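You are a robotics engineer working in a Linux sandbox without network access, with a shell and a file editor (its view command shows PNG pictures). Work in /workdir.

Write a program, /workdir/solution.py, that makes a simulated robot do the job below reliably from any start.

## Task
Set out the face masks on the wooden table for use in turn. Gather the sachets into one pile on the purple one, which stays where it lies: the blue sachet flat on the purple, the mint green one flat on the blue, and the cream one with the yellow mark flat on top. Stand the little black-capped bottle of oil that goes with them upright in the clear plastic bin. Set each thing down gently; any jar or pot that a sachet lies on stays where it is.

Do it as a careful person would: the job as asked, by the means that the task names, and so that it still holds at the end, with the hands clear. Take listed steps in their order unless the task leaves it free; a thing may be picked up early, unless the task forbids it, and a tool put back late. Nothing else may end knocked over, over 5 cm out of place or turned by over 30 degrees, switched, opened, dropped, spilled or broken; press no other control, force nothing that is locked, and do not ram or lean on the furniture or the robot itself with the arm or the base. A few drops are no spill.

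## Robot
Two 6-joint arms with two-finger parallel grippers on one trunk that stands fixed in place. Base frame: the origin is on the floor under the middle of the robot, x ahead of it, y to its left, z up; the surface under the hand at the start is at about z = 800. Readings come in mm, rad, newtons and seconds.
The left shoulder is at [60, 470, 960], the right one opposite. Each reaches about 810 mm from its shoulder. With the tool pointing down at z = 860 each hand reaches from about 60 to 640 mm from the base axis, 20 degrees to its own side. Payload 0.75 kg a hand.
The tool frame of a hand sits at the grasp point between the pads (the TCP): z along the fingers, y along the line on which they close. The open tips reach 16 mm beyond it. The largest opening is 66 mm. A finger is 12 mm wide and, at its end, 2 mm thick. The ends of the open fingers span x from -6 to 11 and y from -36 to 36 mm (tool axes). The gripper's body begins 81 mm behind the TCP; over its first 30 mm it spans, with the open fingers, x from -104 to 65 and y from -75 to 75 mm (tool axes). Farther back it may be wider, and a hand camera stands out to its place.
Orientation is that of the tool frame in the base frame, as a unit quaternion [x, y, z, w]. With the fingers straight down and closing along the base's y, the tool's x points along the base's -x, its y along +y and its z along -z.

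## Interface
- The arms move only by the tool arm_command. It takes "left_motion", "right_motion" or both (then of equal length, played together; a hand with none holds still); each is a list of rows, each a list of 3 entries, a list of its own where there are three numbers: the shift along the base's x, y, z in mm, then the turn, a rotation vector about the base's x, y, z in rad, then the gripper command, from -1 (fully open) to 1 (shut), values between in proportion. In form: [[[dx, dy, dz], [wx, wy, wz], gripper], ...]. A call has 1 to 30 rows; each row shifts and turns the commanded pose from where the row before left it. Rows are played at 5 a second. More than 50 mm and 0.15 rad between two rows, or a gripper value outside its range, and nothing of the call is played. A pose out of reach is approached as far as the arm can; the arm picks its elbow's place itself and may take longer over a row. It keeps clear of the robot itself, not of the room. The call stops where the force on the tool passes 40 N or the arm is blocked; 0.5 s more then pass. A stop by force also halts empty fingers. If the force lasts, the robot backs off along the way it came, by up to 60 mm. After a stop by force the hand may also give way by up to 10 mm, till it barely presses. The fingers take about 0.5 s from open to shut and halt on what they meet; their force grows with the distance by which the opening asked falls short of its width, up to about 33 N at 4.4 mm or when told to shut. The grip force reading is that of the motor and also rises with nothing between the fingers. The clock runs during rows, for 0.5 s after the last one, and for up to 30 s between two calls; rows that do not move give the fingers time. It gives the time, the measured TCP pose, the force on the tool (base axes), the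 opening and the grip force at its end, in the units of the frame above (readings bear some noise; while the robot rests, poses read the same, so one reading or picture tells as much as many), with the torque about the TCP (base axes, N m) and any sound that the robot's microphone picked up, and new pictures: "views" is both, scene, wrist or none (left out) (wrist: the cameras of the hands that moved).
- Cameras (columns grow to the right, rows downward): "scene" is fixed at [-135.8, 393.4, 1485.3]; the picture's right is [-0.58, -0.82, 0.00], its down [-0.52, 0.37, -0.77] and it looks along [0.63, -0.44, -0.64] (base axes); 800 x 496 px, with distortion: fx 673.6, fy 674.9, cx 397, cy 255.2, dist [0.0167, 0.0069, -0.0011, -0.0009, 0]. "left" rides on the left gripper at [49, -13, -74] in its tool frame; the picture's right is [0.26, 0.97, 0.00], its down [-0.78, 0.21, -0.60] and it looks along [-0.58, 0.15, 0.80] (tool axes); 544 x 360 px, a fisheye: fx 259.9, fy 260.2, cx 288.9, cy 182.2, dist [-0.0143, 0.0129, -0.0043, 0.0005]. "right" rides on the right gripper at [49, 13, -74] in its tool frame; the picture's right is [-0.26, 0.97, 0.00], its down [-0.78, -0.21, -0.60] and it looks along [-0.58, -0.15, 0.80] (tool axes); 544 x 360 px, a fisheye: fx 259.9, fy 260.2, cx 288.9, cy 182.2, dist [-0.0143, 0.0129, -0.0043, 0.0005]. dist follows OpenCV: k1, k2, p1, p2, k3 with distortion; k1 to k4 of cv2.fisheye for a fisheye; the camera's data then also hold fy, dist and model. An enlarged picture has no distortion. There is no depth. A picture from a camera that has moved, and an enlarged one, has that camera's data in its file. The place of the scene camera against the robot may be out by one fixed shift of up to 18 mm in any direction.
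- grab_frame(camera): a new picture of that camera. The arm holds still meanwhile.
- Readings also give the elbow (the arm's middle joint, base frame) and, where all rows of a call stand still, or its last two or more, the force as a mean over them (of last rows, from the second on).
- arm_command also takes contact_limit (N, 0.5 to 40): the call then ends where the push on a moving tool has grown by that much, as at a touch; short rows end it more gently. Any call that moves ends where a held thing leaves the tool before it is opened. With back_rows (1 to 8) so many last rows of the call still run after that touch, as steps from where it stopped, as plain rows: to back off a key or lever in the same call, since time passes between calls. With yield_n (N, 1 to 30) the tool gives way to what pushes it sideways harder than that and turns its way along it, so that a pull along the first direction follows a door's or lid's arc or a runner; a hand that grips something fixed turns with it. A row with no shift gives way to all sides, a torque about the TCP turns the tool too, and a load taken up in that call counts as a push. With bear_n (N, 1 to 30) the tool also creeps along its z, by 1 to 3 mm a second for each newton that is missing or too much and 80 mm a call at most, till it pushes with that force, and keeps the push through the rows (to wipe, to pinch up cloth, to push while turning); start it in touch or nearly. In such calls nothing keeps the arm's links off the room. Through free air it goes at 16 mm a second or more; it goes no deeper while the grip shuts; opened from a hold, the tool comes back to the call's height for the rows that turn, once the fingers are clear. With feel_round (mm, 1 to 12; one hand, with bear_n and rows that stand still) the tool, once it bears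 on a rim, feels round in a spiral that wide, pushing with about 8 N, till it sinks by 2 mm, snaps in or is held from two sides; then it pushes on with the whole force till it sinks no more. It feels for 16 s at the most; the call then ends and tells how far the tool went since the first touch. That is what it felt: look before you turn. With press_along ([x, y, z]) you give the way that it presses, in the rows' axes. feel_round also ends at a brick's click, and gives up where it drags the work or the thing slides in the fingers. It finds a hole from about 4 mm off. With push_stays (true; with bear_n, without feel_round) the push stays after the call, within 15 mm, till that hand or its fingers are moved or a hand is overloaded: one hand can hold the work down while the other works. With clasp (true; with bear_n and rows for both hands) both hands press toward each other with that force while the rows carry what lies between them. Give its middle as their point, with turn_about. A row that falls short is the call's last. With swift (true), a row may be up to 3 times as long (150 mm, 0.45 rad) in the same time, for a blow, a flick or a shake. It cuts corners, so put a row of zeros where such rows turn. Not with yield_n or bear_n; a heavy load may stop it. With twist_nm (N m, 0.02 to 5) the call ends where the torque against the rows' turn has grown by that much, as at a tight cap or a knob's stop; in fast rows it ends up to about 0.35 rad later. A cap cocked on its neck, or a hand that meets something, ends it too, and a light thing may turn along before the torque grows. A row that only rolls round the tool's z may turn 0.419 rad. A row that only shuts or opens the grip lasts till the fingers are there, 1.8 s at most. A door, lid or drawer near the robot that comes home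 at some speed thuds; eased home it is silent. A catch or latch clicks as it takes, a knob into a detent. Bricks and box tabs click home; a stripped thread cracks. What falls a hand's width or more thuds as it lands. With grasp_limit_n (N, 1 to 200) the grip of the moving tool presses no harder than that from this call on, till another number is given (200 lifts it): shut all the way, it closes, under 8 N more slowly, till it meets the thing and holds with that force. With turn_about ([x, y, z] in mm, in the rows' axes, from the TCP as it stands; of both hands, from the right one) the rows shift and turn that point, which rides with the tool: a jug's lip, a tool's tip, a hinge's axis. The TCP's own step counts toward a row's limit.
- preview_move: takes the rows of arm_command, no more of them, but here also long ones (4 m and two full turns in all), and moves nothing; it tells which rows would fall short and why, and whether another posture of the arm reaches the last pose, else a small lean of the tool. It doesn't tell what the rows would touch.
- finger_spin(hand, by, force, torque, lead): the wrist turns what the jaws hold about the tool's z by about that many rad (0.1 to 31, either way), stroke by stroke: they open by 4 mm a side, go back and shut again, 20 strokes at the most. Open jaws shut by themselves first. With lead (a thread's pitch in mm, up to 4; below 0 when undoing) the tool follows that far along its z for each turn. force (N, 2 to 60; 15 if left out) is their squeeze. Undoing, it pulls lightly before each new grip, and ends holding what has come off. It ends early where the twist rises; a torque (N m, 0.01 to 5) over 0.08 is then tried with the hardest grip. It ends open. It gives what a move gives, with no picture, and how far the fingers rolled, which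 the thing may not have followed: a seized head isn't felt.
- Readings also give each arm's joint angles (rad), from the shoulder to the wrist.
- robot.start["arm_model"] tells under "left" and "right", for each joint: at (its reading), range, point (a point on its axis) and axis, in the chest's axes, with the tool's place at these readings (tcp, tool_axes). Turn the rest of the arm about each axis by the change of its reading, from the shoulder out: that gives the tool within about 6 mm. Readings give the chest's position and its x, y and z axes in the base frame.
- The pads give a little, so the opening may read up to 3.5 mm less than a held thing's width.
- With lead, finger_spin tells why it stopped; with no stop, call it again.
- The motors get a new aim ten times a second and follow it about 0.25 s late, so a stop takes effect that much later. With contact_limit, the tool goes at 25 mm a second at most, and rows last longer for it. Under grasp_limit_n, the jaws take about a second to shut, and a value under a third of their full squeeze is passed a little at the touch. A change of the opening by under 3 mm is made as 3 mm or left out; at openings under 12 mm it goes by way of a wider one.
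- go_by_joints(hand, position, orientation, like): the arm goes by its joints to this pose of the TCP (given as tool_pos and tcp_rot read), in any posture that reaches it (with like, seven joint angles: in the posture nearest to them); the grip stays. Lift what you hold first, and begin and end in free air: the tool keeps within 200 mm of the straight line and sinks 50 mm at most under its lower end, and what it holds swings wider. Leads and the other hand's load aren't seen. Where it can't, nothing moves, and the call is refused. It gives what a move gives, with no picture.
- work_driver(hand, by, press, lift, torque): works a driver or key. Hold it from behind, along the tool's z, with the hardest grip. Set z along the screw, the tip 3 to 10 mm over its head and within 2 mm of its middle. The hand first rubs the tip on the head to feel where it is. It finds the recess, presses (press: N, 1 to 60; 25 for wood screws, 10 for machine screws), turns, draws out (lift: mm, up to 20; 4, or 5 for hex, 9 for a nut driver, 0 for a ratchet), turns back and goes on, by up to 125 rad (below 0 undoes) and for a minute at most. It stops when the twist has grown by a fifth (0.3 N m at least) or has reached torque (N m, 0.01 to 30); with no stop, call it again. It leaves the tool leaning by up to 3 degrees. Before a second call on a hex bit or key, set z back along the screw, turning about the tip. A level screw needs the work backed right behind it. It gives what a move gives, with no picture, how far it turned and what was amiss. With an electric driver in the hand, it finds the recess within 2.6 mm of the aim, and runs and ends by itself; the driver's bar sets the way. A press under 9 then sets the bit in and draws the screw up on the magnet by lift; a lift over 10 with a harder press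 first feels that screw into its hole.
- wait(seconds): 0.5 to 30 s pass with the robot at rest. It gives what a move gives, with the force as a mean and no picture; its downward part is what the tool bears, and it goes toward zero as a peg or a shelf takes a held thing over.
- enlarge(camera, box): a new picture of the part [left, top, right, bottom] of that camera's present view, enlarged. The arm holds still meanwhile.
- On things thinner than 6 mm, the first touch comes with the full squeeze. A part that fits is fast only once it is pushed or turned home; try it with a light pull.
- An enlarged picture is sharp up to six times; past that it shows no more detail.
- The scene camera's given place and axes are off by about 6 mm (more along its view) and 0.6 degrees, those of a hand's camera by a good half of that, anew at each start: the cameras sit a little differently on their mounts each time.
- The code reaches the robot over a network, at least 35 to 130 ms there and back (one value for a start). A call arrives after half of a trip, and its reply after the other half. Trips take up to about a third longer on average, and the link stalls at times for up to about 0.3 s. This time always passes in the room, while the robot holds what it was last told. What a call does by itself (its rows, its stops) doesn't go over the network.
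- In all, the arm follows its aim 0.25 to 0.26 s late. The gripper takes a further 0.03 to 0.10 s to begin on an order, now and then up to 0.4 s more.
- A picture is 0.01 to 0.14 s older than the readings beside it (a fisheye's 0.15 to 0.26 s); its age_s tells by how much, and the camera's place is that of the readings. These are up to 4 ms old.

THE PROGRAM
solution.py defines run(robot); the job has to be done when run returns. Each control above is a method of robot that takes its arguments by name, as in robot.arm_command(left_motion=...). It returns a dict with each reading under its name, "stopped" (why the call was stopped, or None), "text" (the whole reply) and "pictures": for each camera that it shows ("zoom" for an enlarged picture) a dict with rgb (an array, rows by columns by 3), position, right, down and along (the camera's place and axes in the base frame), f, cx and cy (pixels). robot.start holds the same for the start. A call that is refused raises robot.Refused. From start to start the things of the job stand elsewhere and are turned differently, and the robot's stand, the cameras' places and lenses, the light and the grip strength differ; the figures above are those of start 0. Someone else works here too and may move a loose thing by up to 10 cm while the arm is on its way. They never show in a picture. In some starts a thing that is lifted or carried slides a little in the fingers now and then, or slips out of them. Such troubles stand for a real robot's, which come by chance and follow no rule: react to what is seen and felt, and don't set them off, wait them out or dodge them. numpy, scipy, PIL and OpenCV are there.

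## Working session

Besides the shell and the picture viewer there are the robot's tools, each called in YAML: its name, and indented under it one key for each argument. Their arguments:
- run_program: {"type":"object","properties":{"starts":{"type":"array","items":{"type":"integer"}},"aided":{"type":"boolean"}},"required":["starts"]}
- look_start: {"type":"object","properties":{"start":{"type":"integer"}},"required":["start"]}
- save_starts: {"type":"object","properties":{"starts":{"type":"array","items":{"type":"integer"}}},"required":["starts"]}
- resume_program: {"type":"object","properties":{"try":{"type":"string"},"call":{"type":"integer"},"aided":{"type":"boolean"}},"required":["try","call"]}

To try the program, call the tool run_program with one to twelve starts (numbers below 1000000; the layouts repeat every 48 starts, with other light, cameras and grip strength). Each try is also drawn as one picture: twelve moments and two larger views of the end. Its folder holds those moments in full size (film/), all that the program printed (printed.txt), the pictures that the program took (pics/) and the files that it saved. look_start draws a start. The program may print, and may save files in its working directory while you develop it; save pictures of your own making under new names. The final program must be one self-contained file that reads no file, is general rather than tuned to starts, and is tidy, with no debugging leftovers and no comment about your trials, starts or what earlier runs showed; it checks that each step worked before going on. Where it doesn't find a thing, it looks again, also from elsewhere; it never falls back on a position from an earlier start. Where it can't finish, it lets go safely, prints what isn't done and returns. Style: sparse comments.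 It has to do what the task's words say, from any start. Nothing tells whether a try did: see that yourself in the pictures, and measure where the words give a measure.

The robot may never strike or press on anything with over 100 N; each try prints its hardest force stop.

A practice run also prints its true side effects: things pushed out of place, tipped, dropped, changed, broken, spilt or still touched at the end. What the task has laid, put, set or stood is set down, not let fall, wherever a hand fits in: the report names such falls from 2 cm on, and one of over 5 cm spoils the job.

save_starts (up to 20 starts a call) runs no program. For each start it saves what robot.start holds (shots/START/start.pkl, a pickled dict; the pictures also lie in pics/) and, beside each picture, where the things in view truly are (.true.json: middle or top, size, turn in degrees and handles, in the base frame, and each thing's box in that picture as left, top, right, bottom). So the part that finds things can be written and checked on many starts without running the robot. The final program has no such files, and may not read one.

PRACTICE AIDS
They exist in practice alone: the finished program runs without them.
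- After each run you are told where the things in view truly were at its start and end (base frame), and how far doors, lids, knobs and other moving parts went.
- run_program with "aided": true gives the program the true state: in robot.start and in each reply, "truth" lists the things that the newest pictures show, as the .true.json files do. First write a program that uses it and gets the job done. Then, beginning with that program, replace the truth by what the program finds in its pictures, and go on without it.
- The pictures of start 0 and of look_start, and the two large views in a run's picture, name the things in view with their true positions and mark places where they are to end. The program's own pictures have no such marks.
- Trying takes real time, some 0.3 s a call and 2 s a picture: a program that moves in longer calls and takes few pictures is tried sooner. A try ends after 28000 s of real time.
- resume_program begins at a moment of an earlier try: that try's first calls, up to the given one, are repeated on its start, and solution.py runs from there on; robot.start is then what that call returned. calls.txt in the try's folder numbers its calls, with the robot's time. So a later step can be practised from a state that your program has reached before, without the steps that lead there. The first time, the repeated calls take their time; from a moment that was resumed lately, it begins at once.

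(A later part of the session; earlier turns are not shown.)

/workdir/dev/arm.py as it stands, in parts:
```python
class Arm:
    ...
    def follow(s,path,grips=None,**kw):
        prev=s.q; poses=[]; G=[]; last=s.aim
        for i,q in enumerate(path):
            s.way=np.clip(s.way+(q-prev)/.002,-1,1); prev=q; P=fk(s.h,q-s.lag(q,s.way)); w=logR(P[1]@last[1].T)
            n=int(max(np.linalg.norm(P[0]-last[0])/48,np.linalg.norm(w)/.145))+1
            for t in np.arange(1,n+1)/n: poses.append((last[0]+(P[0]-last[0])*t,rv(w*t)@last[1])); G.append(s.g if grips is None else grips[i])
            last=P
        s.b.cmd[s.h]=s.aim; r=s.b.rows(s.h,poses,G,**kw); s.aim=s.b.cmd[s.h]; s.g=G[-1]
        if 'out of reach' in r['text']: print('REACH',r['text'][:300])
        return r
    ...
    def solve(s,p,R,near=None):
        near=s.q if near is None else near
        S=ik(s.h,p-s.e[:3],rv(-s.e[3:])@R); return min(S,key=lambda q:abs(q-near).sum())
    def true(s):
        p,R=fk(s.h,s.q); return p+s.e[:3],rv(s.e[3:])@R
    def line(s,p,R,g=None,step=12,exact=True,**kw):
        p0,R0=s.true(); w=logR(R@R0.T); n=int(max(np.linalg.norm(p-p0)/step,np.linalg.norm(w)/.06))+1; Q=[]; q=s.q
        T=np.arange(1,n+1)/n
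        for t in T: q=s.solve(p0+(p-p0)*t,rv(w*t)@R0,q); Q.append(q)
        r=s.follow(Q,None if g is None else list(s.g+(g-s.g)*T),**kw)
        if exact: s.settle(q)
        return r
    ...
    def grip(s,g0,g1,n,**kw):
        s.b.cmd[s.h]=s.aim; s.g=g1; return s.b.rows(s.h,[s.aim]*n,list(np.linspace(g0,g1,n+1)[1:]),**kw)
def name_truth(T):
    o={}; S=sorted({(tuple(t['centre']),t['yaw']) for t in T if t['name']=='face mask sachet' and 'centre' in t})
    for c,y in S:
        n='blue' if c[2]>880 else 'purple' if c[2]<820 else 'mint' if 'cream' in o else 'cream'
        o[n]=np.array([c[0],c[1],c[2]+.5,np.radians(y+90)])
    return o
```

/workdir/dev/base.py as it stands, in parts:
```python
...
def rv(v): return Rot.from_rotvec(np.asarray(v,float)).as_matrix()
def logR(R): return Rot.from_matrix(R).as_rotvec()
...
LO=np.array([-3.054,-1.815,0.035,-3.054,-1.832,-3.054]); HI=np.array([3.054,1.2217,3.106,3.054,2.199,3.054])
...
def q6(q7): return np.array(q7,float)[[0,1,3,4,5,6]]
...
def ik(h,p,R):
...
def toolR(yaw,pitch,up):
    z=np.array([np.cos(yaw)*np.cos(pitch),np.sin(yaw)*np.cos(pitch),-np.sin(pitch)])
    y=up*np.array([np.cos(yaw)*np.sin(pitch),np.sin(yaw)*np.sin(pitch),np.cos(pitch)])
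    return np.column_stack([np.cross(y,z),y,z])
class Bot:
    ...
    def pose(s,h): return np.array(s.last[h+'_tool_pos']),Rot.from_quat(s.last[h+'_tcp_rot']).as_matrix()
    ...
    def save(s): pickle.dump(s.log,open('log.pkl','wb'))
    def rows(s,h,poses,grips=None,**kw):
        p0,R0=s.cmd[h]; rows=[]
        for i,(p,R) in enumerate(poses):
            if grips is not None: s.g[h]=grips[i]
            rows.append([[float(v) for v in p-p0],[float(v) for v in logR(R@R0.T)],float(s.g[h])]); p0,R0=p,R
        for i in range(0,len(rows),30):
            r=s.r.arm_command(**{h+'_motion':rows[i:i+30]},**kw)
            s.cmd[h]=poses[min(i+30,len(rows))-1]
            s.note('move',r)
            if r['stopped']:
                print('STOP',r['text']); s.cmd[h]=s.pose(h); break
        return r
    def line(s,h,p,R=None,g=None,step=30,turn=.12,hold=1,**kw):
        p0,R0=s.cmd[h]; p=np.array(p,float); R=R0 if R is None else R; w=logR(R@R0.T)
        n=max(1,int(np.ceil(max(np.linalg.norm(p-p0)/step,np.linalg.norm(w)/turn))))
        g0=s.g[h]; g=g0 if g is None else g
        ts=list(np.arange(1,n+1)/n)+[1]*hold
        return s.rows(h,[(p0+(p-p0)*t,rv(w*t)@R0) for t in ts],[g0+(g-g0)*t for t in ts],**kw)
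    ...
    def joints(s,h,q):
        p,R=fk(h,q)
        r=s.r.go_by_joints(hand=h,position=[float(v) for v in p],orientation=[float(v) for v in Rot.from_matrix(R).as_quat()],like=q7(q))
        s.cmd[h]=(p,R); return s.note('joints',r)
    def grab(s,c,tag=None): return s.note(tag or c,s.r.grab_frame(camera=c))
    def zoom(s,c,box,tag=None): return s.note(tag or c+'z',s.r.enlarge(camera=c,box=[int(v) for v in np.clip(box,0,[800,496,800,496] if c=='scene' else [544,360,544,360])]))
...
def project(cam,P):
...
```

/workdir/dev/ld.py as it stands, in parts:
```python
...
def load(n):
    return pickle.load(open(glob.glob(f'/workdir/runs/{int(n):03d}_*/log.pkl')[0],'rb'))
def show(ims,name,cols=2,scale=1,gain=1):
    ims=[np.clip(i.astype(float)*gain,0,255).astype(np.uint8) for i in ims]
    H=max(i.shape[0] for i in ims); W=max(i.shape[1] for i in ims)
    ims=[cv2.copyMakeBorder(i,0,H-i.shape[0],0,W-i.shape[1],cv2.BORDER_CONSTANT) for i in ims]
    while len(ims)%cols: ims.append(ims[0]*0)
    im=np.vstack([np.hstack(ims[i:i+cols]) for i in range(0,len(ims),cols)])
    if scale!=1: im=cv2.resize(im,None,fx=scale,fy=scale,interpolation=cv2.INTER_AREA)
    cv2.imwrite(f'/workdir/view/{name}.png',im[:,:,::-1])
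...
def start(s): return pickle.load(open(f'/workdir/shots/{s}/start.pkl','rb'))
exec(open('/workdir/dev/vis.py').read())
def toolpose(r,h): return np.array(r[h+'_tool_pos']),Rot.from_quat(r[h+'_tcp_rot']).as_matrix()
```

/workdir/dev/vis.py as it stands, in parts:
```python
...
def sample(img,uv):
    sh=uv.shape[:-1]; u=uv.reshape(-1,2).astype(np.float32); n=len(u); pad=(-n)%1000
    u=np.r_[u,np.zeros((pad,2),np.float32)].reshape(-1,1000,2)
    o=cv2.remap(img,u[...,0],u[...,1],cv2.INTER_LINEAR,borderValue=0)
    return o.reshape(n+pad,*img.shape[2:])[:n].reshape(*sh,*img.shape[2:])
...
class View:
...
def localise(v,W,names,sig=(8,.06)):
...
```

```bash
cd /workdir; for s in 17 5 15; do echo == $s; grep -E "tcp \[|out of reach|stopped in" runs/010_start$s/printed.txt | cut -c1-230 | uniq | head -14; done; python3 - <<'E'
import sys; sys.path.insert(0,'/workdir/dev')
from ld import *
for s in (17,5,15):
    L=pickle.load(open(f'/workdir/runs/010_start{s}/log.pkl','rb'))
    k=0
    for t,r,c in L:
        if 'left_tool_pos' in r:
            m=[l for l in r['text'].split('\n') if 'out of reach' in l or 'stopped in' in l]
            if m and k<2: k+=1; print(s,r['time'],q6(r['left_joint angles']),m[0][50:250])
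L=pickle.load(open(f'/workdir/runs/010_start15/log.pkl','rb'))
S=[r['pictures']['zoom']['rgb'] for t,r,c in L if t=='snap']; H=[r['pictures']['left']['rgb'] for t,r,c in L if t=='hand']
S=[np.clip(cv2.resize(s,(544,340))*1.8,0,255) for s in S]
show([H[0],H[2],H[3],H[4],H[5],S[0]],'a',cols=3,scale=.9)
E
```

```text
== 17
in tcp [330. 159. 870.] pitch 15 w 56.0 | c [330 112 855] tool: [[0, 3, 49]]
raised tcp [329. 164. 879.] pitch 15 w 30.2 | c [330 112 855] tool: [[-1, 9, 56], [-78, 7, 114], [-79, 21, 1], [76, 19, 1], [77, 7, 113]]
deep tcp [330. 139. 879.] pitch 15 w 30.2 | c [333  90 851] tool: [[-4, 14, 54], [-84, 20, 106], [-76, 24, -6], [77, 22, 3], [70, 14, 116]]
shut tcp [331. 142. 869.] pitch 15 w 0.8 | c [333  89 851] tool: [[-2, 4, 55], [-80, 13, 111], [-78, 12, -2], [76, 8, 0], [74, 6, 114]]
up tcp [332. 142. 918.] pitch 15 w 0.8 | c [353 111 885] tool: [[-21, 24, 39], [-110, 59, 43], [-67, 1, -42], [71, -2, 31], [28, 54, 116]]
up2 tcp [ 331.  141. 1040.] pitch 15 w 0.8 | c [ 357  122 1003] tool: [[-26, 31, 28], [-111, 73, 9], [-57, 3, -58], [62, 2, 43], [6, 66, 111]]
turned tcp [135. 257. 997.] pitch -6 w 0.6 | c [101 273 959] tool: [[-36, 23, 32], [-59, 11, -60], [-12, 39, 125], [-13, 36, 125], [-59, 8, -60]]
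later tcp [135. 258. 997.] pitch -6 w 0.8 | c [106 270 951] tool: [[-44, 22, 25], [-48, 13, -70], [-40, 37, 120], [-41, 34, 121], [-48, 10, -69]]
stopped in row 11 (left hand): the force on the tool passed its limit at 51 N (the readings are from after the stop); the commanded pose is now the measured one
left hand out of reach, approached as far as the arm can: row 12 (row 12: joint 5 at its end (1 is at the shoulder); short by 24.0 mm and 0.122 rad)
stopped in row 12 (left hand): the held thing left the tool; the commanded pose is now the measured one
steep tcp [ 175.  317. 1004.] pitch -4 w 0.0 | c [530 182 855] tool: [[-118, 187, -343]]
== 5
== 15
in tcp [481. 239. 870.] pitch 15 w 54.9 | c [530 235 855] tool: [[-13, 3, 50]]
raised tcp [477. 240. 878.] pitch 15 w 30.2 | c [532 235 856] tool: [[-15, 8, 57], [12, -9, 148], [-94, 1, 111], [-41, 25, -34], [65, 17, 4]]
deep tcp [486. 238. 878.] pitch 15 w 30.2 | c [539 234 855] tool: [[-14, 9, 56], [14, -4, 148], [-92, 5, 112], [-42, 24, -34], [65, 16, 2]]
shut tcp [481. 236. 869.] pitch 15 w 1.1 | c [539 232 857] tool: [[-17, -3, 57], [8, -13, 149], [-97, -6, 110], [-40, 9, -36], [64, 3, 5]]
up tcp [480. 237. 919.] pitch 15 w 1.1 | c [529 235 885] tool: [[-14, 21, 54], [14, 55, 138], [-91, 57, 97], [-40, 5, -35], [65, 3, 6]]
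up2 tcp [ 480.  237. 1040.] pitch 15 w 0.6 | c [ 530  224 1002] tool: [[-5, 24, 59], [-74, 65, 110], [-45, 3, -23], [65, 2, 2], [37, 62, 134]]
turned tcp [ 450.  331. 1032.] pitch 15 w 0.3 | c [488 331 977] tool: [[-11, 44, 49], [6, 102, 121], [-81, 108, 49], [-22, 6, -32], [66, -1, 40]]
later tcp [ 452.  330. 1034.] pitch 14 w 1.1 | c [489 329 978] tool: [[-11, 45, 48], [13, 109, 115], [-82, 106, 54], [-26, 3, -28], [68, 6, 34]]
17 34.0 [ 0.354 -0.278  2.515  3.049  0.424 -1.536] rm can: row 21 (row 21: joint 4 at its end (1 is at the shoulder); short by 8.0 mm and 0.052 rad)
17 34.9 [ 0.349 -0.278  2.515  3.054  0.473 -1.541] rm can: row 1 (row 1: joint 4 at its end (1 is at the shoulder); short by 11.0 mm and 0.07 rad)
5 13.3 [ 1.265  0.215  2.883 -2.628  1.274 -1.56 ] rm can: row 5 (row 5: the arm would meet the robot's body; short by 11.0 mm and 0.017 rad)
5 14.1 [ 1.265  0.216  2.883 -2.628  1.274 -1.56 ] rm can: row 1 (row 1: the arm would meet the robot's body; short by 15.0 mm and 0.017 rad)
15 49.2 [ 0.382 -0.258  2.334 -1.761  0.084 -2.958] rm can: row 6 (row 6: joint 6 at its end (1 is at the shoulder); short by 3.0 mm and 0.052 rad)
15 50.0 [ 0.382 -0.26   2.327 -1.62   0.079 -3.068] rm can: row 1 (row 1: joint 6 at its end (1 is at the shoulder); short by 15.0 mm and 0.122 rad)
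```

View /workdir/view/a.png

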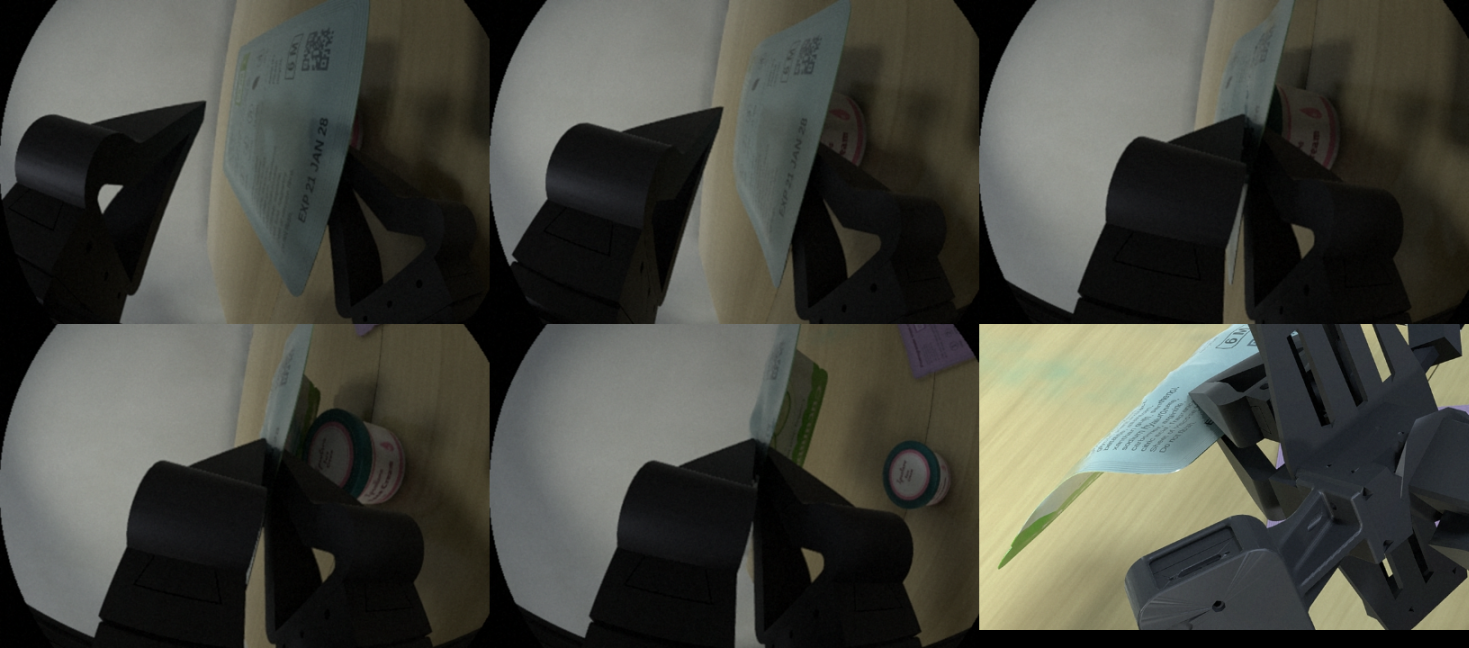

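```bash
cd /workdir; python3 - <<'E'
s=open('dev/vis.py').read()
s=s.replace("n=len(u); pad=(-n)%1000","n=len(u); pad=1000-n%1000")
open('dev/vis.py','w').write(s)
s=open('dev/arm.py').read()
s=s.replace("if 'out of reach' in r['text']: print('REACH',r['text'][:300])","m=[l for l in r['text'].split('\\n') if 'out of reach' in l or 'stopped in' in l]\n        if m: raise RuntimeError(m[0])")
s=s.replace("q=s.solve(p0+(p-p0)*t,rv(w*t)@R0,q); Q.append(q)","""
            q1=s.solve(p0+(p-p0)*t,rv(w*t)@R0,q)
            if abs(q1-q).max()>.4: raise RuntimeError('jump %s %s'%(q,q1))
            q=q1; Q.append(q)""")
s+='''
def branch(h,keys):
    best=None
    for q0 in ik(h,*keys[0]):
        q=q0; m=9
        for (p0,R0),(p,R) in zip(keys,keys[1:]):
            w=logR(R@R0.T)
            for t in np.linspace(0,1,15)[1:]:
                S=[c for c in ik(h,p0+(p-p0)*t,rv(w*t)@R0) if c[4]*q0[4]>0]
                if not S or abs(S[0]-q).max()>.8: m=-9; break
                q=S[0]; m=min(m,(q-LO).min(),(HI-q).min(),abs(q[4]))
        if best is None or m>best[0]: best=(m,q0)
    print('branch margin',best[0]); return best[1]
'''
open('dev/arm.py','w').write(s)
s=open('dev/base.py').read()
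s=s.replace("print('STOP',r['text'])","print('STOP',r['stopped'])")
open('dev/base.py','w').write(s)
E
cat > dev/e6.py <<'E'
def run(robot):
    np.set_printoptions(suppress=True,linewidth=200)
    b=Bot(robot); W=name_truth(robot.start['truth'])
    var={112:0,130:1,165:2,80:3}[int(W['cream'][1])]
    try:
        b.line('left',[300,250,1150]); b.line('right',[330,-150,1150])
        A=Arm(b,'left'); A.aim=b.cmd['left']; h='left'
        o=W['mint']
        def look():
            r=b.grab(h); v=View(r['pictures'][h],b.pose(h),b.last[h+'_width']); v.e=A.e.copy(); n,m,_=localise(v,W,list(W)); A.e=v.e
        def snap(tag,pic=False):
            p,R=A.true()
            if pic: u,v=project(robot.start['pictures']['scene'],p); r=b.zoom('scene',[u-110,v-40,u+110,v+97],'snap')
            r=b.grab(h,'hand')
            T=[t for t in r['truth'] if t['name']=='face mask sachet' and 'centre' in t]; t=min(T,key=lambda t:np.linalg.norm(t['centre']-p))
            H=np.column_stack([R[:,0]*[1,1,0],np.cross([0,0,1],R[:,0]),[0,0,1]]); H[:,1]*=np.sign(H[:,1]@d)
            tip=p+R[:,2]*15
            print('%-6s'%tag,'tip',tip.round().astype(int),'p%.0f'%np.degrees(np.arcsin(-R[2,2])),'w',b.last[h+'_width'],((np.array([t['centre']]+t.get('corners',[]))-tip)@H).round().astype(int).tolist())
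            return t
        yaw=-np.pi/2; edge=o[:3]+[0,57.5,0]; d0=17; L=115; lim=200; steep=70; end=45
        if var==1: lim=6
        if var==2: steep=40; end=40
        if var==3: yaw=-.15; edge=o[:3]+[-79,11,0]; d0=36; L=158; steep=60
        th=np.radians(15); R=toolR(yaw,th,-1); d=np.array([np.cos(yaw),np.sin(yaw),0]); Z=np.array([0,0,1.])
        def at(depth,z,w,R): return edge+d*depth+Z*z-R[:,2]*15-R[:,1]*w/2
        def T(tip,deg,yaw=yaw): R=toolR(yaw,np.radians(deg),-1); return tip-R[:,2]*15,R
        p=at(d0,-12,46,R); tip=edge+d*d0+Z*6; F=L-d0
        if var==3: d=np.array([1.,0,0])
        K=[(p-d*70+[0,0,110],R),(p-d*(d0+25)+[0,0,60],R),(p-d*(d0+15),R),(p,R),T(tip,15),T(tip+Z*50+d*10,30),T(tip+Z*(F+30)+d*20,steep)]
        y2=yaw if var<3 else -.6
        if var==3: d2=np.array([np.cos(y2+.15),np.sin(y2+.15),0])
        else: d2=d
        far=np.array([o[0],o[1]+120,803]) if var<3 else np.array([o[0]+90,o[1]+170,803])
        K+=[T(far+Z*(F+60),steep,y2),T(far+Z*(F+5),steep,y2)]
        arc=[T(far-d2*F*np.cos(be)+Z*(F*np.sin(be)+4),end+(steep-end)*be/1.57,y2) for be in np.radians([70,50,30,15,3])]
        q=branch(h,K+arc); A.joints(q)
        A.line(*K[1],g=1-46/33); look()
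        A.line(*K[2]); look()
        A.line(*K[3],step=8); snap('in')
        A.line(*K[4],g=1-14/33,step=3,exact=False)
        A.grip(A.g,1,5,grasp_limit_n=lim); snap('shut')
        A.line(*K[5],exact=False); snap('up')
        A.line(*K[6],exact=False); snap('hang',True)
        A.line(*K[7]); snap('over')
        A.line(*K[8],step=8); snap('near')
        for i,k in enumerate(arc): A.line(*k,step=8,exact=i>2); snap('arc%d'%i,i in(2,4))
        p,R=arc[-1]
        A.line(p-R[:,1]*7,R,g=1-14/33,exact=False); snap('open')
        A.line(p-R[:,1]*7-d2*(d0+10),R,step=5,exact=False); snap('out')
        A.line(p-d2*(d0+20)+Z*60,R,exact=False); snap('away')
    except RuntimeError as e: print('ERR',e)
    finally: b.save()
E
cat dev/base.py dev/vis.py dev/arm.py dev/e6.py > solution.py
```

```text
(no output)
```

run_program:
  starts: [17,5,15,19]
  aided: true

```text
start 17: the program ran to its end; ended at 43 s after 44 calls; force stops 0; side effects: none; picture: runs/011_start17/film.png
truly, at the start (base frame, mm): oil dropper bottle middle [350.0, -28.0, 840.0], turned -90.0 degrees; clear organiser bin top [480.0, -218.0, 803.0], turned 0.0 degrees; face mask sachet middle [320.0, -168.0, 897.0], turned -90.0 degrees; face mask sachet middle [536.0, 50.0, 802.0], turned 170.0 degrees; face mask sachet middle [530.0, 182.0, 855.0], turned -90.0 degrees; face mask sachet middle [330.0, 112.0, 855.0], turned -90.0 degrees; cotton bud pot middle [320.0, -168.0, 847.0], turned -90.0 degrees; lid middle [350.0, -28.0, 874.0], turned -90.0 degrees; clear organiser bin middle [480.0, -218.0, 837.0], turned 0.0 degrees; clay mask jar middle [330.0, 112.0, 825.0], turned -90.0 degrees; face cream jar middle [530.0, 182.0, 825.0], turned -90.0 degrees
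truly, at the end (base frame, mm): oil dropper bottle middle [350.0, -28.0, 840.0], turned -90.0 degrees; clear organiser bin top [480.0, -218.0, 803.0], turned 0.0 degrees; face mask sachet middle [320.0, -168.0, 897.0], turned -90.0 degrees; face mask sachet middle [536.0, 50.0, 802.0], turned 170.0 degrees; face mask sachet middle [531.0, 347.0, 803.0]; face mask sachet middle [330.0, 112.0, 855.0], turned -90.0 degrees; lid middle [530.0, 180.0, 848.0], turned -90.0 degrees; face cream jar middle [530.0, 180.0, 825.0], turned -90.0 degrees; lid middle [350.0, -28.0, 874.0], turned -90.0 degrees; cotton bud pot middle [320.0, -168.0, 847.0], turned -90.0 degrees; clear organiser bin middle [480.0, -218.0, 837.0], turned 0.0 degrees; clay mask jar middle [330.0, 112.0, 825.0], turned -90.0 degrees
branch margin 0.42169275766744263
in     tip [530 216 866] p15 w 46.2 [[0, 34, -11]]
shut   tip [530 223 860] p15 w 0.8 [[0, 44, -5], [-79, 100, -14], [-78, -13, -5], [77, -12, -4], [77, 101, -13]]
up     tip [529 211 912] p30 w 0.6 [[5, 31, -34], [-76, -14, -10], [77, -21, 1], [87, 69, -65], [-68, 76, -77]]
hang   tip [528 204 989] p70 w 0.6 [[3, 2, -46], [-67, 6, -112], [-81, -17, -3], [73, -7, 19], [87, 17, -90]]
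over   tip [529 302 961] p70 w 0.8 [[2, 2, -46], [-71, 9, -108], [-79, -16, 2], [76, -10, 14], [84, 18, -95]]
near   tip [529 301 906] p70 w 0.6 [[2, 4, -45], [-72, 15, -105], [-78, -11, 5], [76, -9, 15], [83, 17, -95]]
arc0   tip [531 336 901] p65 w 0.6 [[4, 14, -43], [-78, -5, 3], [77, -13, 13], [86, 32, -90], [-69, 41, -99]]
arc1   tip [531 366 884] p59 w 0.6 [[4, 25, -37], [-79, -3, 4], [77, -14, 11], [87, 55, -78], [-68, 70, -81]]
arc2   tip [530 387 857] p53 w 0.8 [[2, 35, -28], [-79, -5, 4], [77, -13, 8], [83, 80, -53], [-72, 89, -53]]
arc3   tip [529 397 833] p49 w 0.8 [[0, 40, -18], [-80, -8, 4], [77, -13, 7], [81, 91, -29], [-76, 96, -29]]
arc4   tip [529 400 811] p46 w 0.8 [[-1, 43, -5], [-77, 100, -10], [-79, -10, 7], [77, -11, 7], [79, 98, -7]]
open   tip [531 393 819] p46 w 13.7 [[0, 46, -12], [-78, 103, -15], [-78, -9, -3], [78, -10, -2], [78, 102, -15]]
out    tip [530 422 815] p46 w 13.7 [[-2, 75, -12], [-80, 131, -11], [-79, 18, -14], [77, 18, -14], [76, 131, -11]]
away   tip [530 437 871] p47 w 13.7 [[-2, 90, -68], [-80, 146, -67], [-80, 33, -70], [76, 33, -70], [76, 146, -67]]

start 5: the program crashed; ended at 40 s after 43 calls; force stops 0; side effects: mask cucumber is still touched; picture: runs/011_start5/film.png
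truly, at the start (base frame, mm): oil dropper bottle middle [348.0, -10.0, 840.0], turned -90.0 degrees; clear organiser bin top [512.0, -211.0, 803.0], turned 72.0 degrees; face mask sachet middle [318.0, -150.0, 897.0], turned -90.0 degrees; face mask sachet middle [532.0, 44.0, 802.0], turned 176.0 degrees; face mask sachet middle [528.0, 200.0, 855.0], turned -90.0 degrees; face mask sachet middle [328.0, 130.0, 855.0], turned -90.0 degrees; cotton bud pot middle [318.0, -150.0, 847.0], turned -90.0 degrees; lid middle [348.0, -10.0, 874.0], turned -90.0 degrees; clay mask jar middle [328.0, 130.0, 825.0], turned -90.0 degrees; clear organiser bin middle [512.0, -211.0, 837.0], turned 72.0 degrees; face cream jar middle [528.0, 200.0, 825.0], turned -90.0 degrees
truly, at the end (base frame, mm): oil dropper bottle middle [348.0, -10.0, 840.0], turned -90.0 degrees; clear organiser bin top [512.0, -211.0, 803.0], turned 72.0 degrees; face mask sachet middle [318.0, -150.0, 897.0], turned -90.0 degrees; face mask sachet middle [532.0, 44.0, 802.0], turned 176.0 degrees; face mask sachet middle [542.0, 378.0, 807.0]; face mask sachet middle [328.0, 130.0, 855.0], turned -90.0 degrees; face cream jar middle [528.0, 199.0, 825.0], turned -90.0 degrees; lid middle [528.0, 199.0, 848.0], turned -90.0 degrees; cotton bud pot middle [318.0, -150.0, 847.0], turned -90.0 degrees; lid middle [348.0, -10.0, 874.0], turned -90.0 degrees; clay mask jar middle [328.0, 130.0, 825.0], turned -90.0 degrees; clear organiser bin middle [512.0, -211.0, 837.0], turned 72.0 degrees
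branch margin 0.42929496626548946
in     tip [528 235 866] p15 w 46.4 [[0, 35, -11]]
shut   tip [524 243 857] p15 w 0.9 [[-3, 44, -3], [-83, 99, -7], [-81, -14, -4], [75, -10, -2], [73, 102, -7]]
up     tip [526 232 911] p30 w 0.9 [[-7, 29, -33], [-86, 68, -70], [-82, -23, -5], [72, -16, -5], [68, 76, -69]]
hang   tip [526 223 987] p70 w 1.1 [[-19, 0, -39], [-103, 1, -84], [-87, -23, 25], [66, -5, 6], [50, 20, -103]]
over   tip [527 319 961] p70 w 0.9 [[-16, 1, -39], [-98, 8, -87], [-88, -16, 22], [67, -8, 9], [57, 17, -101]]
near   tip [529 320 905] p70 w 0.9 [[-17, 2, -38], [-100, 9, -86], [-88, -15, 24], [67, -7, 9], [55, 18, -101]]
arc0   tip [528 354 901] p65 w 0.9 [[-17, 7, -39], [-101, 16, -84], [-86, -22, 21], [68, -5, 5], [53, 35, -99]]
arc1   tip [527 383 883] p59 w 0.9 [[-14, 18, -36], [-99, 38, -78], [-84, -28, 13], [70, -3, 6], [55, 68, -80]]
arc2   tip [528 406 856] p53 w 0.9 [[-17, 28, -25], [-103, 62, -52], [-86, -28, 10], [68, -4, 7], [51, 89, -52]]
arc3   tip [528 415 833] p49 w 0.9 [[-16, 34, -17], [-100, 77, -29], [-86, -25, 10], [68, -6, 5], [55, 97, -29]]
Traceback (most recent call last):
  File "solution.py", line 304, in run
    for i,k in enumerate(arc): A.line(*k,step=8,exact=i>2); snap('arc%d'%i,i in(2,4))
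                                                            ~~~~^^^^^^^^^^^^^^^^^^^^^
  File "solution.py", line 271, in snap
    if pic: u,v=project(robot.start['pictures']['scene'],p); r=b.zoom('scene',[u-110,v-40,u+110,v+97],'snap')
                                                               ~~~~~~^^^^^^^^^^^^^^^^^^^^^^^^^^^^^^^^^^^^^^^^
  File "solution.py", line 78, in zoom
    def zoom(s,c,box,tag=None): return s.note(tag or c+'z',s.r.enlarge(camera=c,box=[int(v) for v in np.clip(box,0,[800,496,800,496] if c=='scene' else [544,360,544,360])]))
                                                           ~~~~~~~~~~~^^^^^^^^^^^^^^^^^^^^^^^^^^^^^^^^^^^^^^^^^^^^^^^^^^^^^^^^^^^^^^^^^^^^^^^^^^^^^^^^^^^^^^^^^^^^^^^^^^^^^^
Refused: the box must be [left, top, right, bottom]

start 15: the program crashed; ended at 36 s after 30 calls; force stops 0; side effects: mask cucumber is still touched; picture: runs/011_start15/film.png
truly, at the start (base frame, mm): oil dropper bottle middle [350.0, 25.0, 840.0], turned -90.0 degrees; clear organiser bin top [397.0, -276.0, 803.0], turned 82.0 degrees; face mask sachet middle [320.0, -115.0, 897.0], turned -90.0 degrees; face mask sachet middle [524.0, 36.0, 802.0], turned -69.0 degrees; face mask sachet middle [530.0, 235.0, 855.0], turned -90.0 degrees; face mask sachet middle [330.0, 165.0, 855.0], turned -90.0 degrees; cotton bud pot middle [320.0, -115.0, 847.0], turned -90.0 degrees; lid middle [350.0, 25.0, 874.0], turned -90.0 degrees; clear organiser bin middle [397.0, -276.0, 837.0], turned 82.0 degrees; clay mask jar middle [330.0, 165.0, 825.0], turned -90.0 degrees; face cream jar middle [530.0, 235.0, 825.0], turned -90.0 degrees
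truly, at the end (base frame, mm): oil dropper bottle middle [350.0, 25.0, 840.0], turned -90.0 degrees; clear organiser bin top [397.0, -276.0, 803.0], turned 82.0 degrees; face mask sachet middle [320.0, -115.0, 897.0], turned -90.0 degrees; face mask sachet middle [524.0, 36.0, 802.0], turned -69.0 degrees; face mask sachet middle [522.0, 402.0, 831.0]; face mask sachet middle [330.0, 165.0, 855.0], turned -90.0 degrees; lid middle [530.0, 232.0, 848.0], turned -90.0 degrees; face cream jar middle [530.0, 232.0, 825.0], turned -90.0 degrees; cotton bud pot middle [320.0, -115.0, 847.0], turned -90.0 degrees; lid middle [350.0, 25.0, 874.0], turned -90.0 degrees; clay mask jar middle [330.0, 165.0, 825.0], turned -90.0 degrees; clear organiser bin middle [397.0, -276.0, 837.0], turned 82.0 degrees
branch margin 0.42533854343450417
in     tip [531 270 866] p15 w 46.5 [[1, 35, -11]]
shut   tip [528 277 861] p15 w 0.3 [[1, 46, -7], [-78, -9, -7], [76, -13, -7], [79, 100, -13], [-77, 104, -13]]
up     tip [529 266 910] p30 w 0.3 [[4, 33, -33], [-77, -10, -9], [75, -23, -2], [87, 69, -68], [-67, 82, -74]]
hang   tip [529 256 989] p41 w 0.6 [[11, 21, -40], [-77, 0, -8], [76, -17, 19], [99, 37, -76], [-54, 53, -104]]
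over   tip [529 355 961] p40 w 1.1 [[9, 21, -41], [-75, -4, -3], [79, -13, 14], [92, 43, -82], [-63, 50, -100]]
near   tip [531 355 906] p40 w 1.1 [[8, 21, -41], [-75, -5, -2], [80, -14, 13], [92, 42, -83], [-63, 51, -98]]
arc0   tip [530 388 900] p40 w 1.1 [[8, 22, -40], [-76, -3, -1], [79, -14, 13], [92, 42, -83], [-63, 52, -98]]
arc1   tip [530 418 883] p40 w 1.1 [[9, 28, -37], [-75, 2, 3], [78, -24, 4], [91, 49, -80], [-62, 77, -80]]
Traceback (most recent call last):
  File "solution.py", line 304, in run
    for i,k in enumerate(arc): A.line(*k,step=8,exact=i>2); snap('arc%d'%i,i in(2,4))
                                                            ~~~~^^^^^^^^^^^^^^^^^^^^^
  File "solution.py", line 271, in snap
    if pic: u,v=project(robot.start['pictures']['scene'],p); r=b.zoom('scene',[u-110,v-40,u+110,v+97],'snap')
                                                               ~~~~~~^^^^^^^^^^^^^^^^^^^^^^^^^^^^^^^^^^^^^^^^
  File "solution.py", line 78, in zoom
    def zoom(s,c,box,tag=None): return s.note(tag or c+'z',s.r.enlarge(camera=c,box=[int(v) for v in np.clip(box,0,[800,496,800,496] if c=='scene' else [544,360,544,360])]))
                                                           ~~~~~~~~~~~^^^^^^^^^^^^^^^^^^^^^^^^^^^^^^^^^^^^^^^^^^^^^^^^^^^^^^^^^^^^^^^^^^^^^^^^^^^^^^^^^^^^^^^^^^^^^^^^^^^^^^
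Refused: the box must be [left, top, right, bottom]

start 19: the program ran to its end; ended at 21 s after 18 calls; force stops 0; side effects: mask cucumber is still touched; picture: runs/011_start19/film.png
truly, at the start (base frame, mm): oil dropper bottle middle [308.0, -60.0, 840.0], turned -90.0 degrees; clear organiser bin top [433.0, -241.0, 803.0], turned -5.0 degrees; face mask sachet middle [278.0, -200.0, 897.0], turned -90.0 degrees; face mask sachet middle [565.0, -23.0, 802.0], turned -54.0 degrees; face mask sachet middle [488.0, 150.0, 855.0], turned -90.0 degrees; face mask sachet middle [288.0, 80.0, 855.0], turned -90.0 degrees; lid middle [308.0, -60.0, 874.0], turned -90.0 degrees; clay mask jar middle [288.0, 80.0, 825.0], turned -90.0 degrees; cotton bud pot middle [278.0, -200.0, 847.0], turned -90.0 degrees; face cream jar middle [488.0, 150.0, 825.0], turned -90.0 degrees; clear organiser bin middle [433.0, -241.0, 837.0], turned -5.0 degrees
truly, at the end (base frame, mm): oil dropper bottle middle [308.0, -60.0, 840.0], turned -90.0 degrees; clear organiser bin top [433.0, -241.0, 803.0], turned -5.0 degrees; face mask sachet middle [278.0, -200.0, 897.0], turned -90.0 degrees; face mask sachet middle [565.0, -23.0, 802.0], turned -54.0 degrees; face mask sachet middle [491.0, 160.0, 878.0]; face mask sachet middle [288.0, 80.0, 853.0]; lid middle [488.0, 150.0, 848.0], turned -90.0 degrees; face cream jar middle [488.0, 150.0, 825.0], turned -90.0 degrees; lid middle [308.0, -60.0, 874.0], turned -90.0 degrees; cotton bud pot middle [278.0, -200.0, 847.0], turned -90.0 degrees; clear organiser bin middle [433.0, -241.0, 837.0], turned -5.0 degrees
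branch margin -9
in     tip [451 155 866] p15 w 46.1 [[0, 37, -11]]
shut   tip [443 156 860] p15 w 0.6 [[-6, 45, -3], [30, 134, -11], [-81, 107, -11], [-43, -44, 6], [67, -18, 3]]
up     tip [454 155 912] p30 w 1.0 [[-11, 36, -34], [20, 111, -87], [-87, 78, -74], [-41, -41, 15], [67, -10, -1]]
ERR jump [ 0.94116906  0.23916977  1.98266788 -1.38675659  0.60616714 -2.87631922] [ 0.9265812   0.21808678  1.93626144  1.93687119 -0.60484312  0.07028298]
```

```bash
cd /workdir; python3 - <<'E'
import sys; sys.path.insert(0,'/workdir/dev')
from ld import *
L=pickle.load(open(f'/workdir/runs/011_start17/log.pkl','rb'))
S=[r['pictures']['zoom']['rgb'] for t,r,c in L if t=='snap']; H=[r['pictures']['left']['rgb'] for t,r,c in L if t=='hand']
S=[np.clip(cv2.resize(s,(544,340))*1.8,0,255) for s in S]
show([H[3],H[4],H[6],H[7],H[8],H[9],H[10],H[11],S[0]],'a',cols=3,scale=.9,gain=1.2)
E
```

```text
(no output)
```

View /workdir/view/a.png

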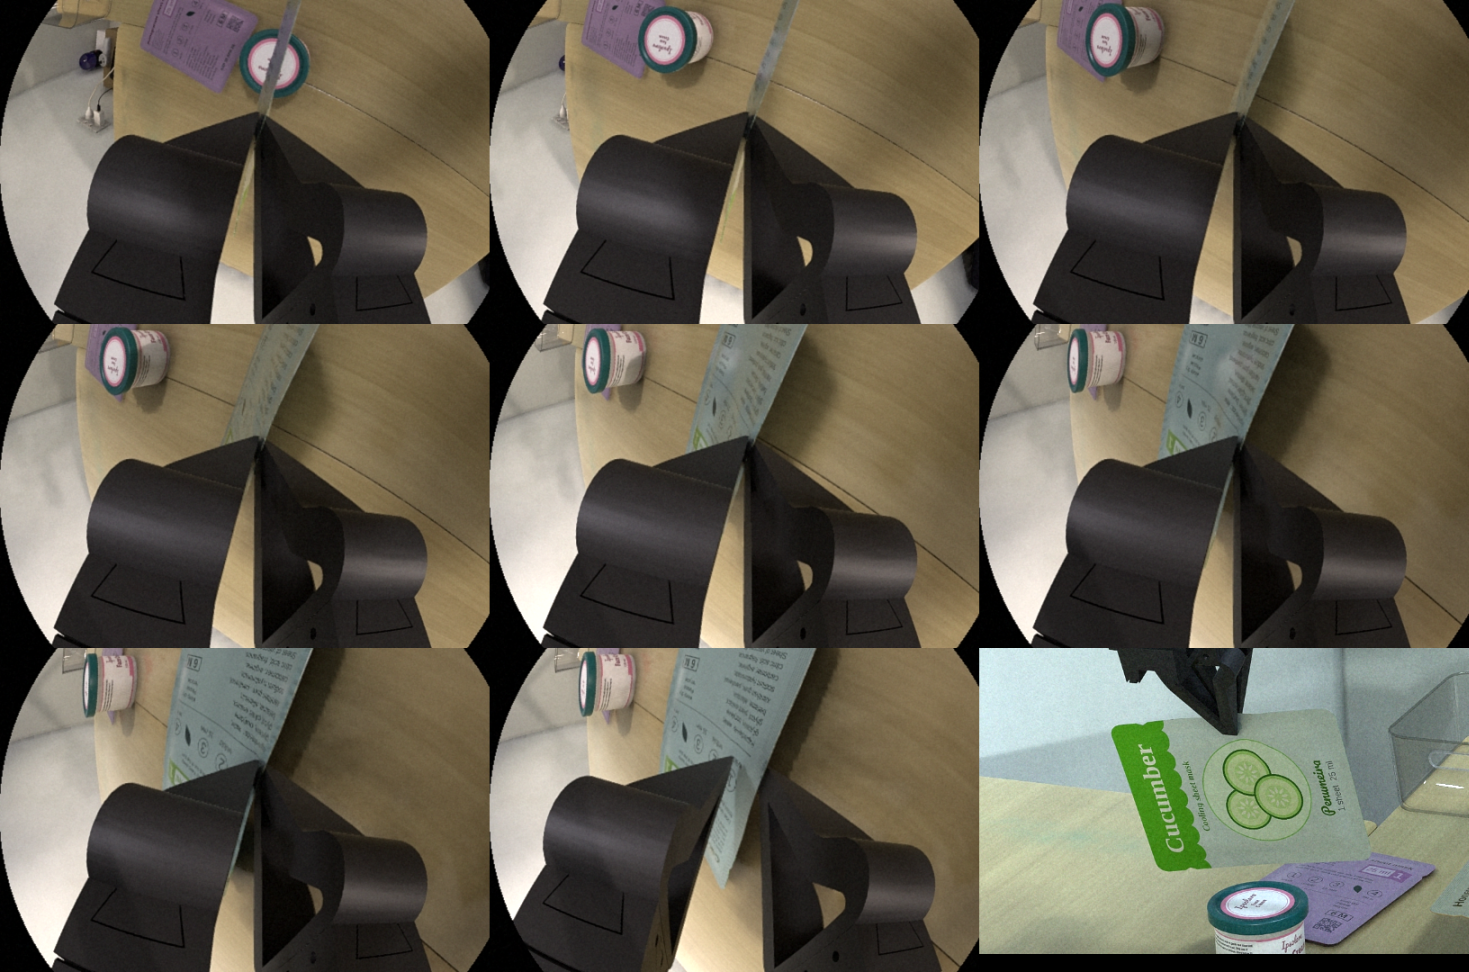

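```bash
cd /workdir; python3 - <<'E'
import sys; sys.path.insert(0,'/workdir/dev')
from ld import *
ims=[]
for s,z in ((3,830),(12,830),(13,830),(27,800),(28,800),(7,800)):
    cam=start(s)['pictures']['scene']; X,Y=np.meshgrid(np.arange(1100,-300,-3.),np.arange(800,-800,-3.),indexing='ij')
    im=sample(np.clip((cam['rgb']/255.)**.6*330,0,255).astype(np.uint8),project(cam,np.dstack([X,Y,X*0+z]))).copy()
    for x in range(-200,1100,100): cv2.line(im,(0,(1100-x)//3),(600,(1100-x)//3),(255,0,0) if x%200==0 else (120,60,60)); cv2.putText(im,str(x),(0,(1100-x)//3),0,.4,(255,255,0))
    for y in range(-600,800,200): cv2.line(im,((800-y)//3,0),((800-y)//3,600),(255,0,0)); cv2.putText(im,str(y),((800-y)//3,12),0,.4,(255,255,0))
    ims.append(im)
show(ims,'a',cols=3,scale=.9)
E
```

```text
(no output)
```

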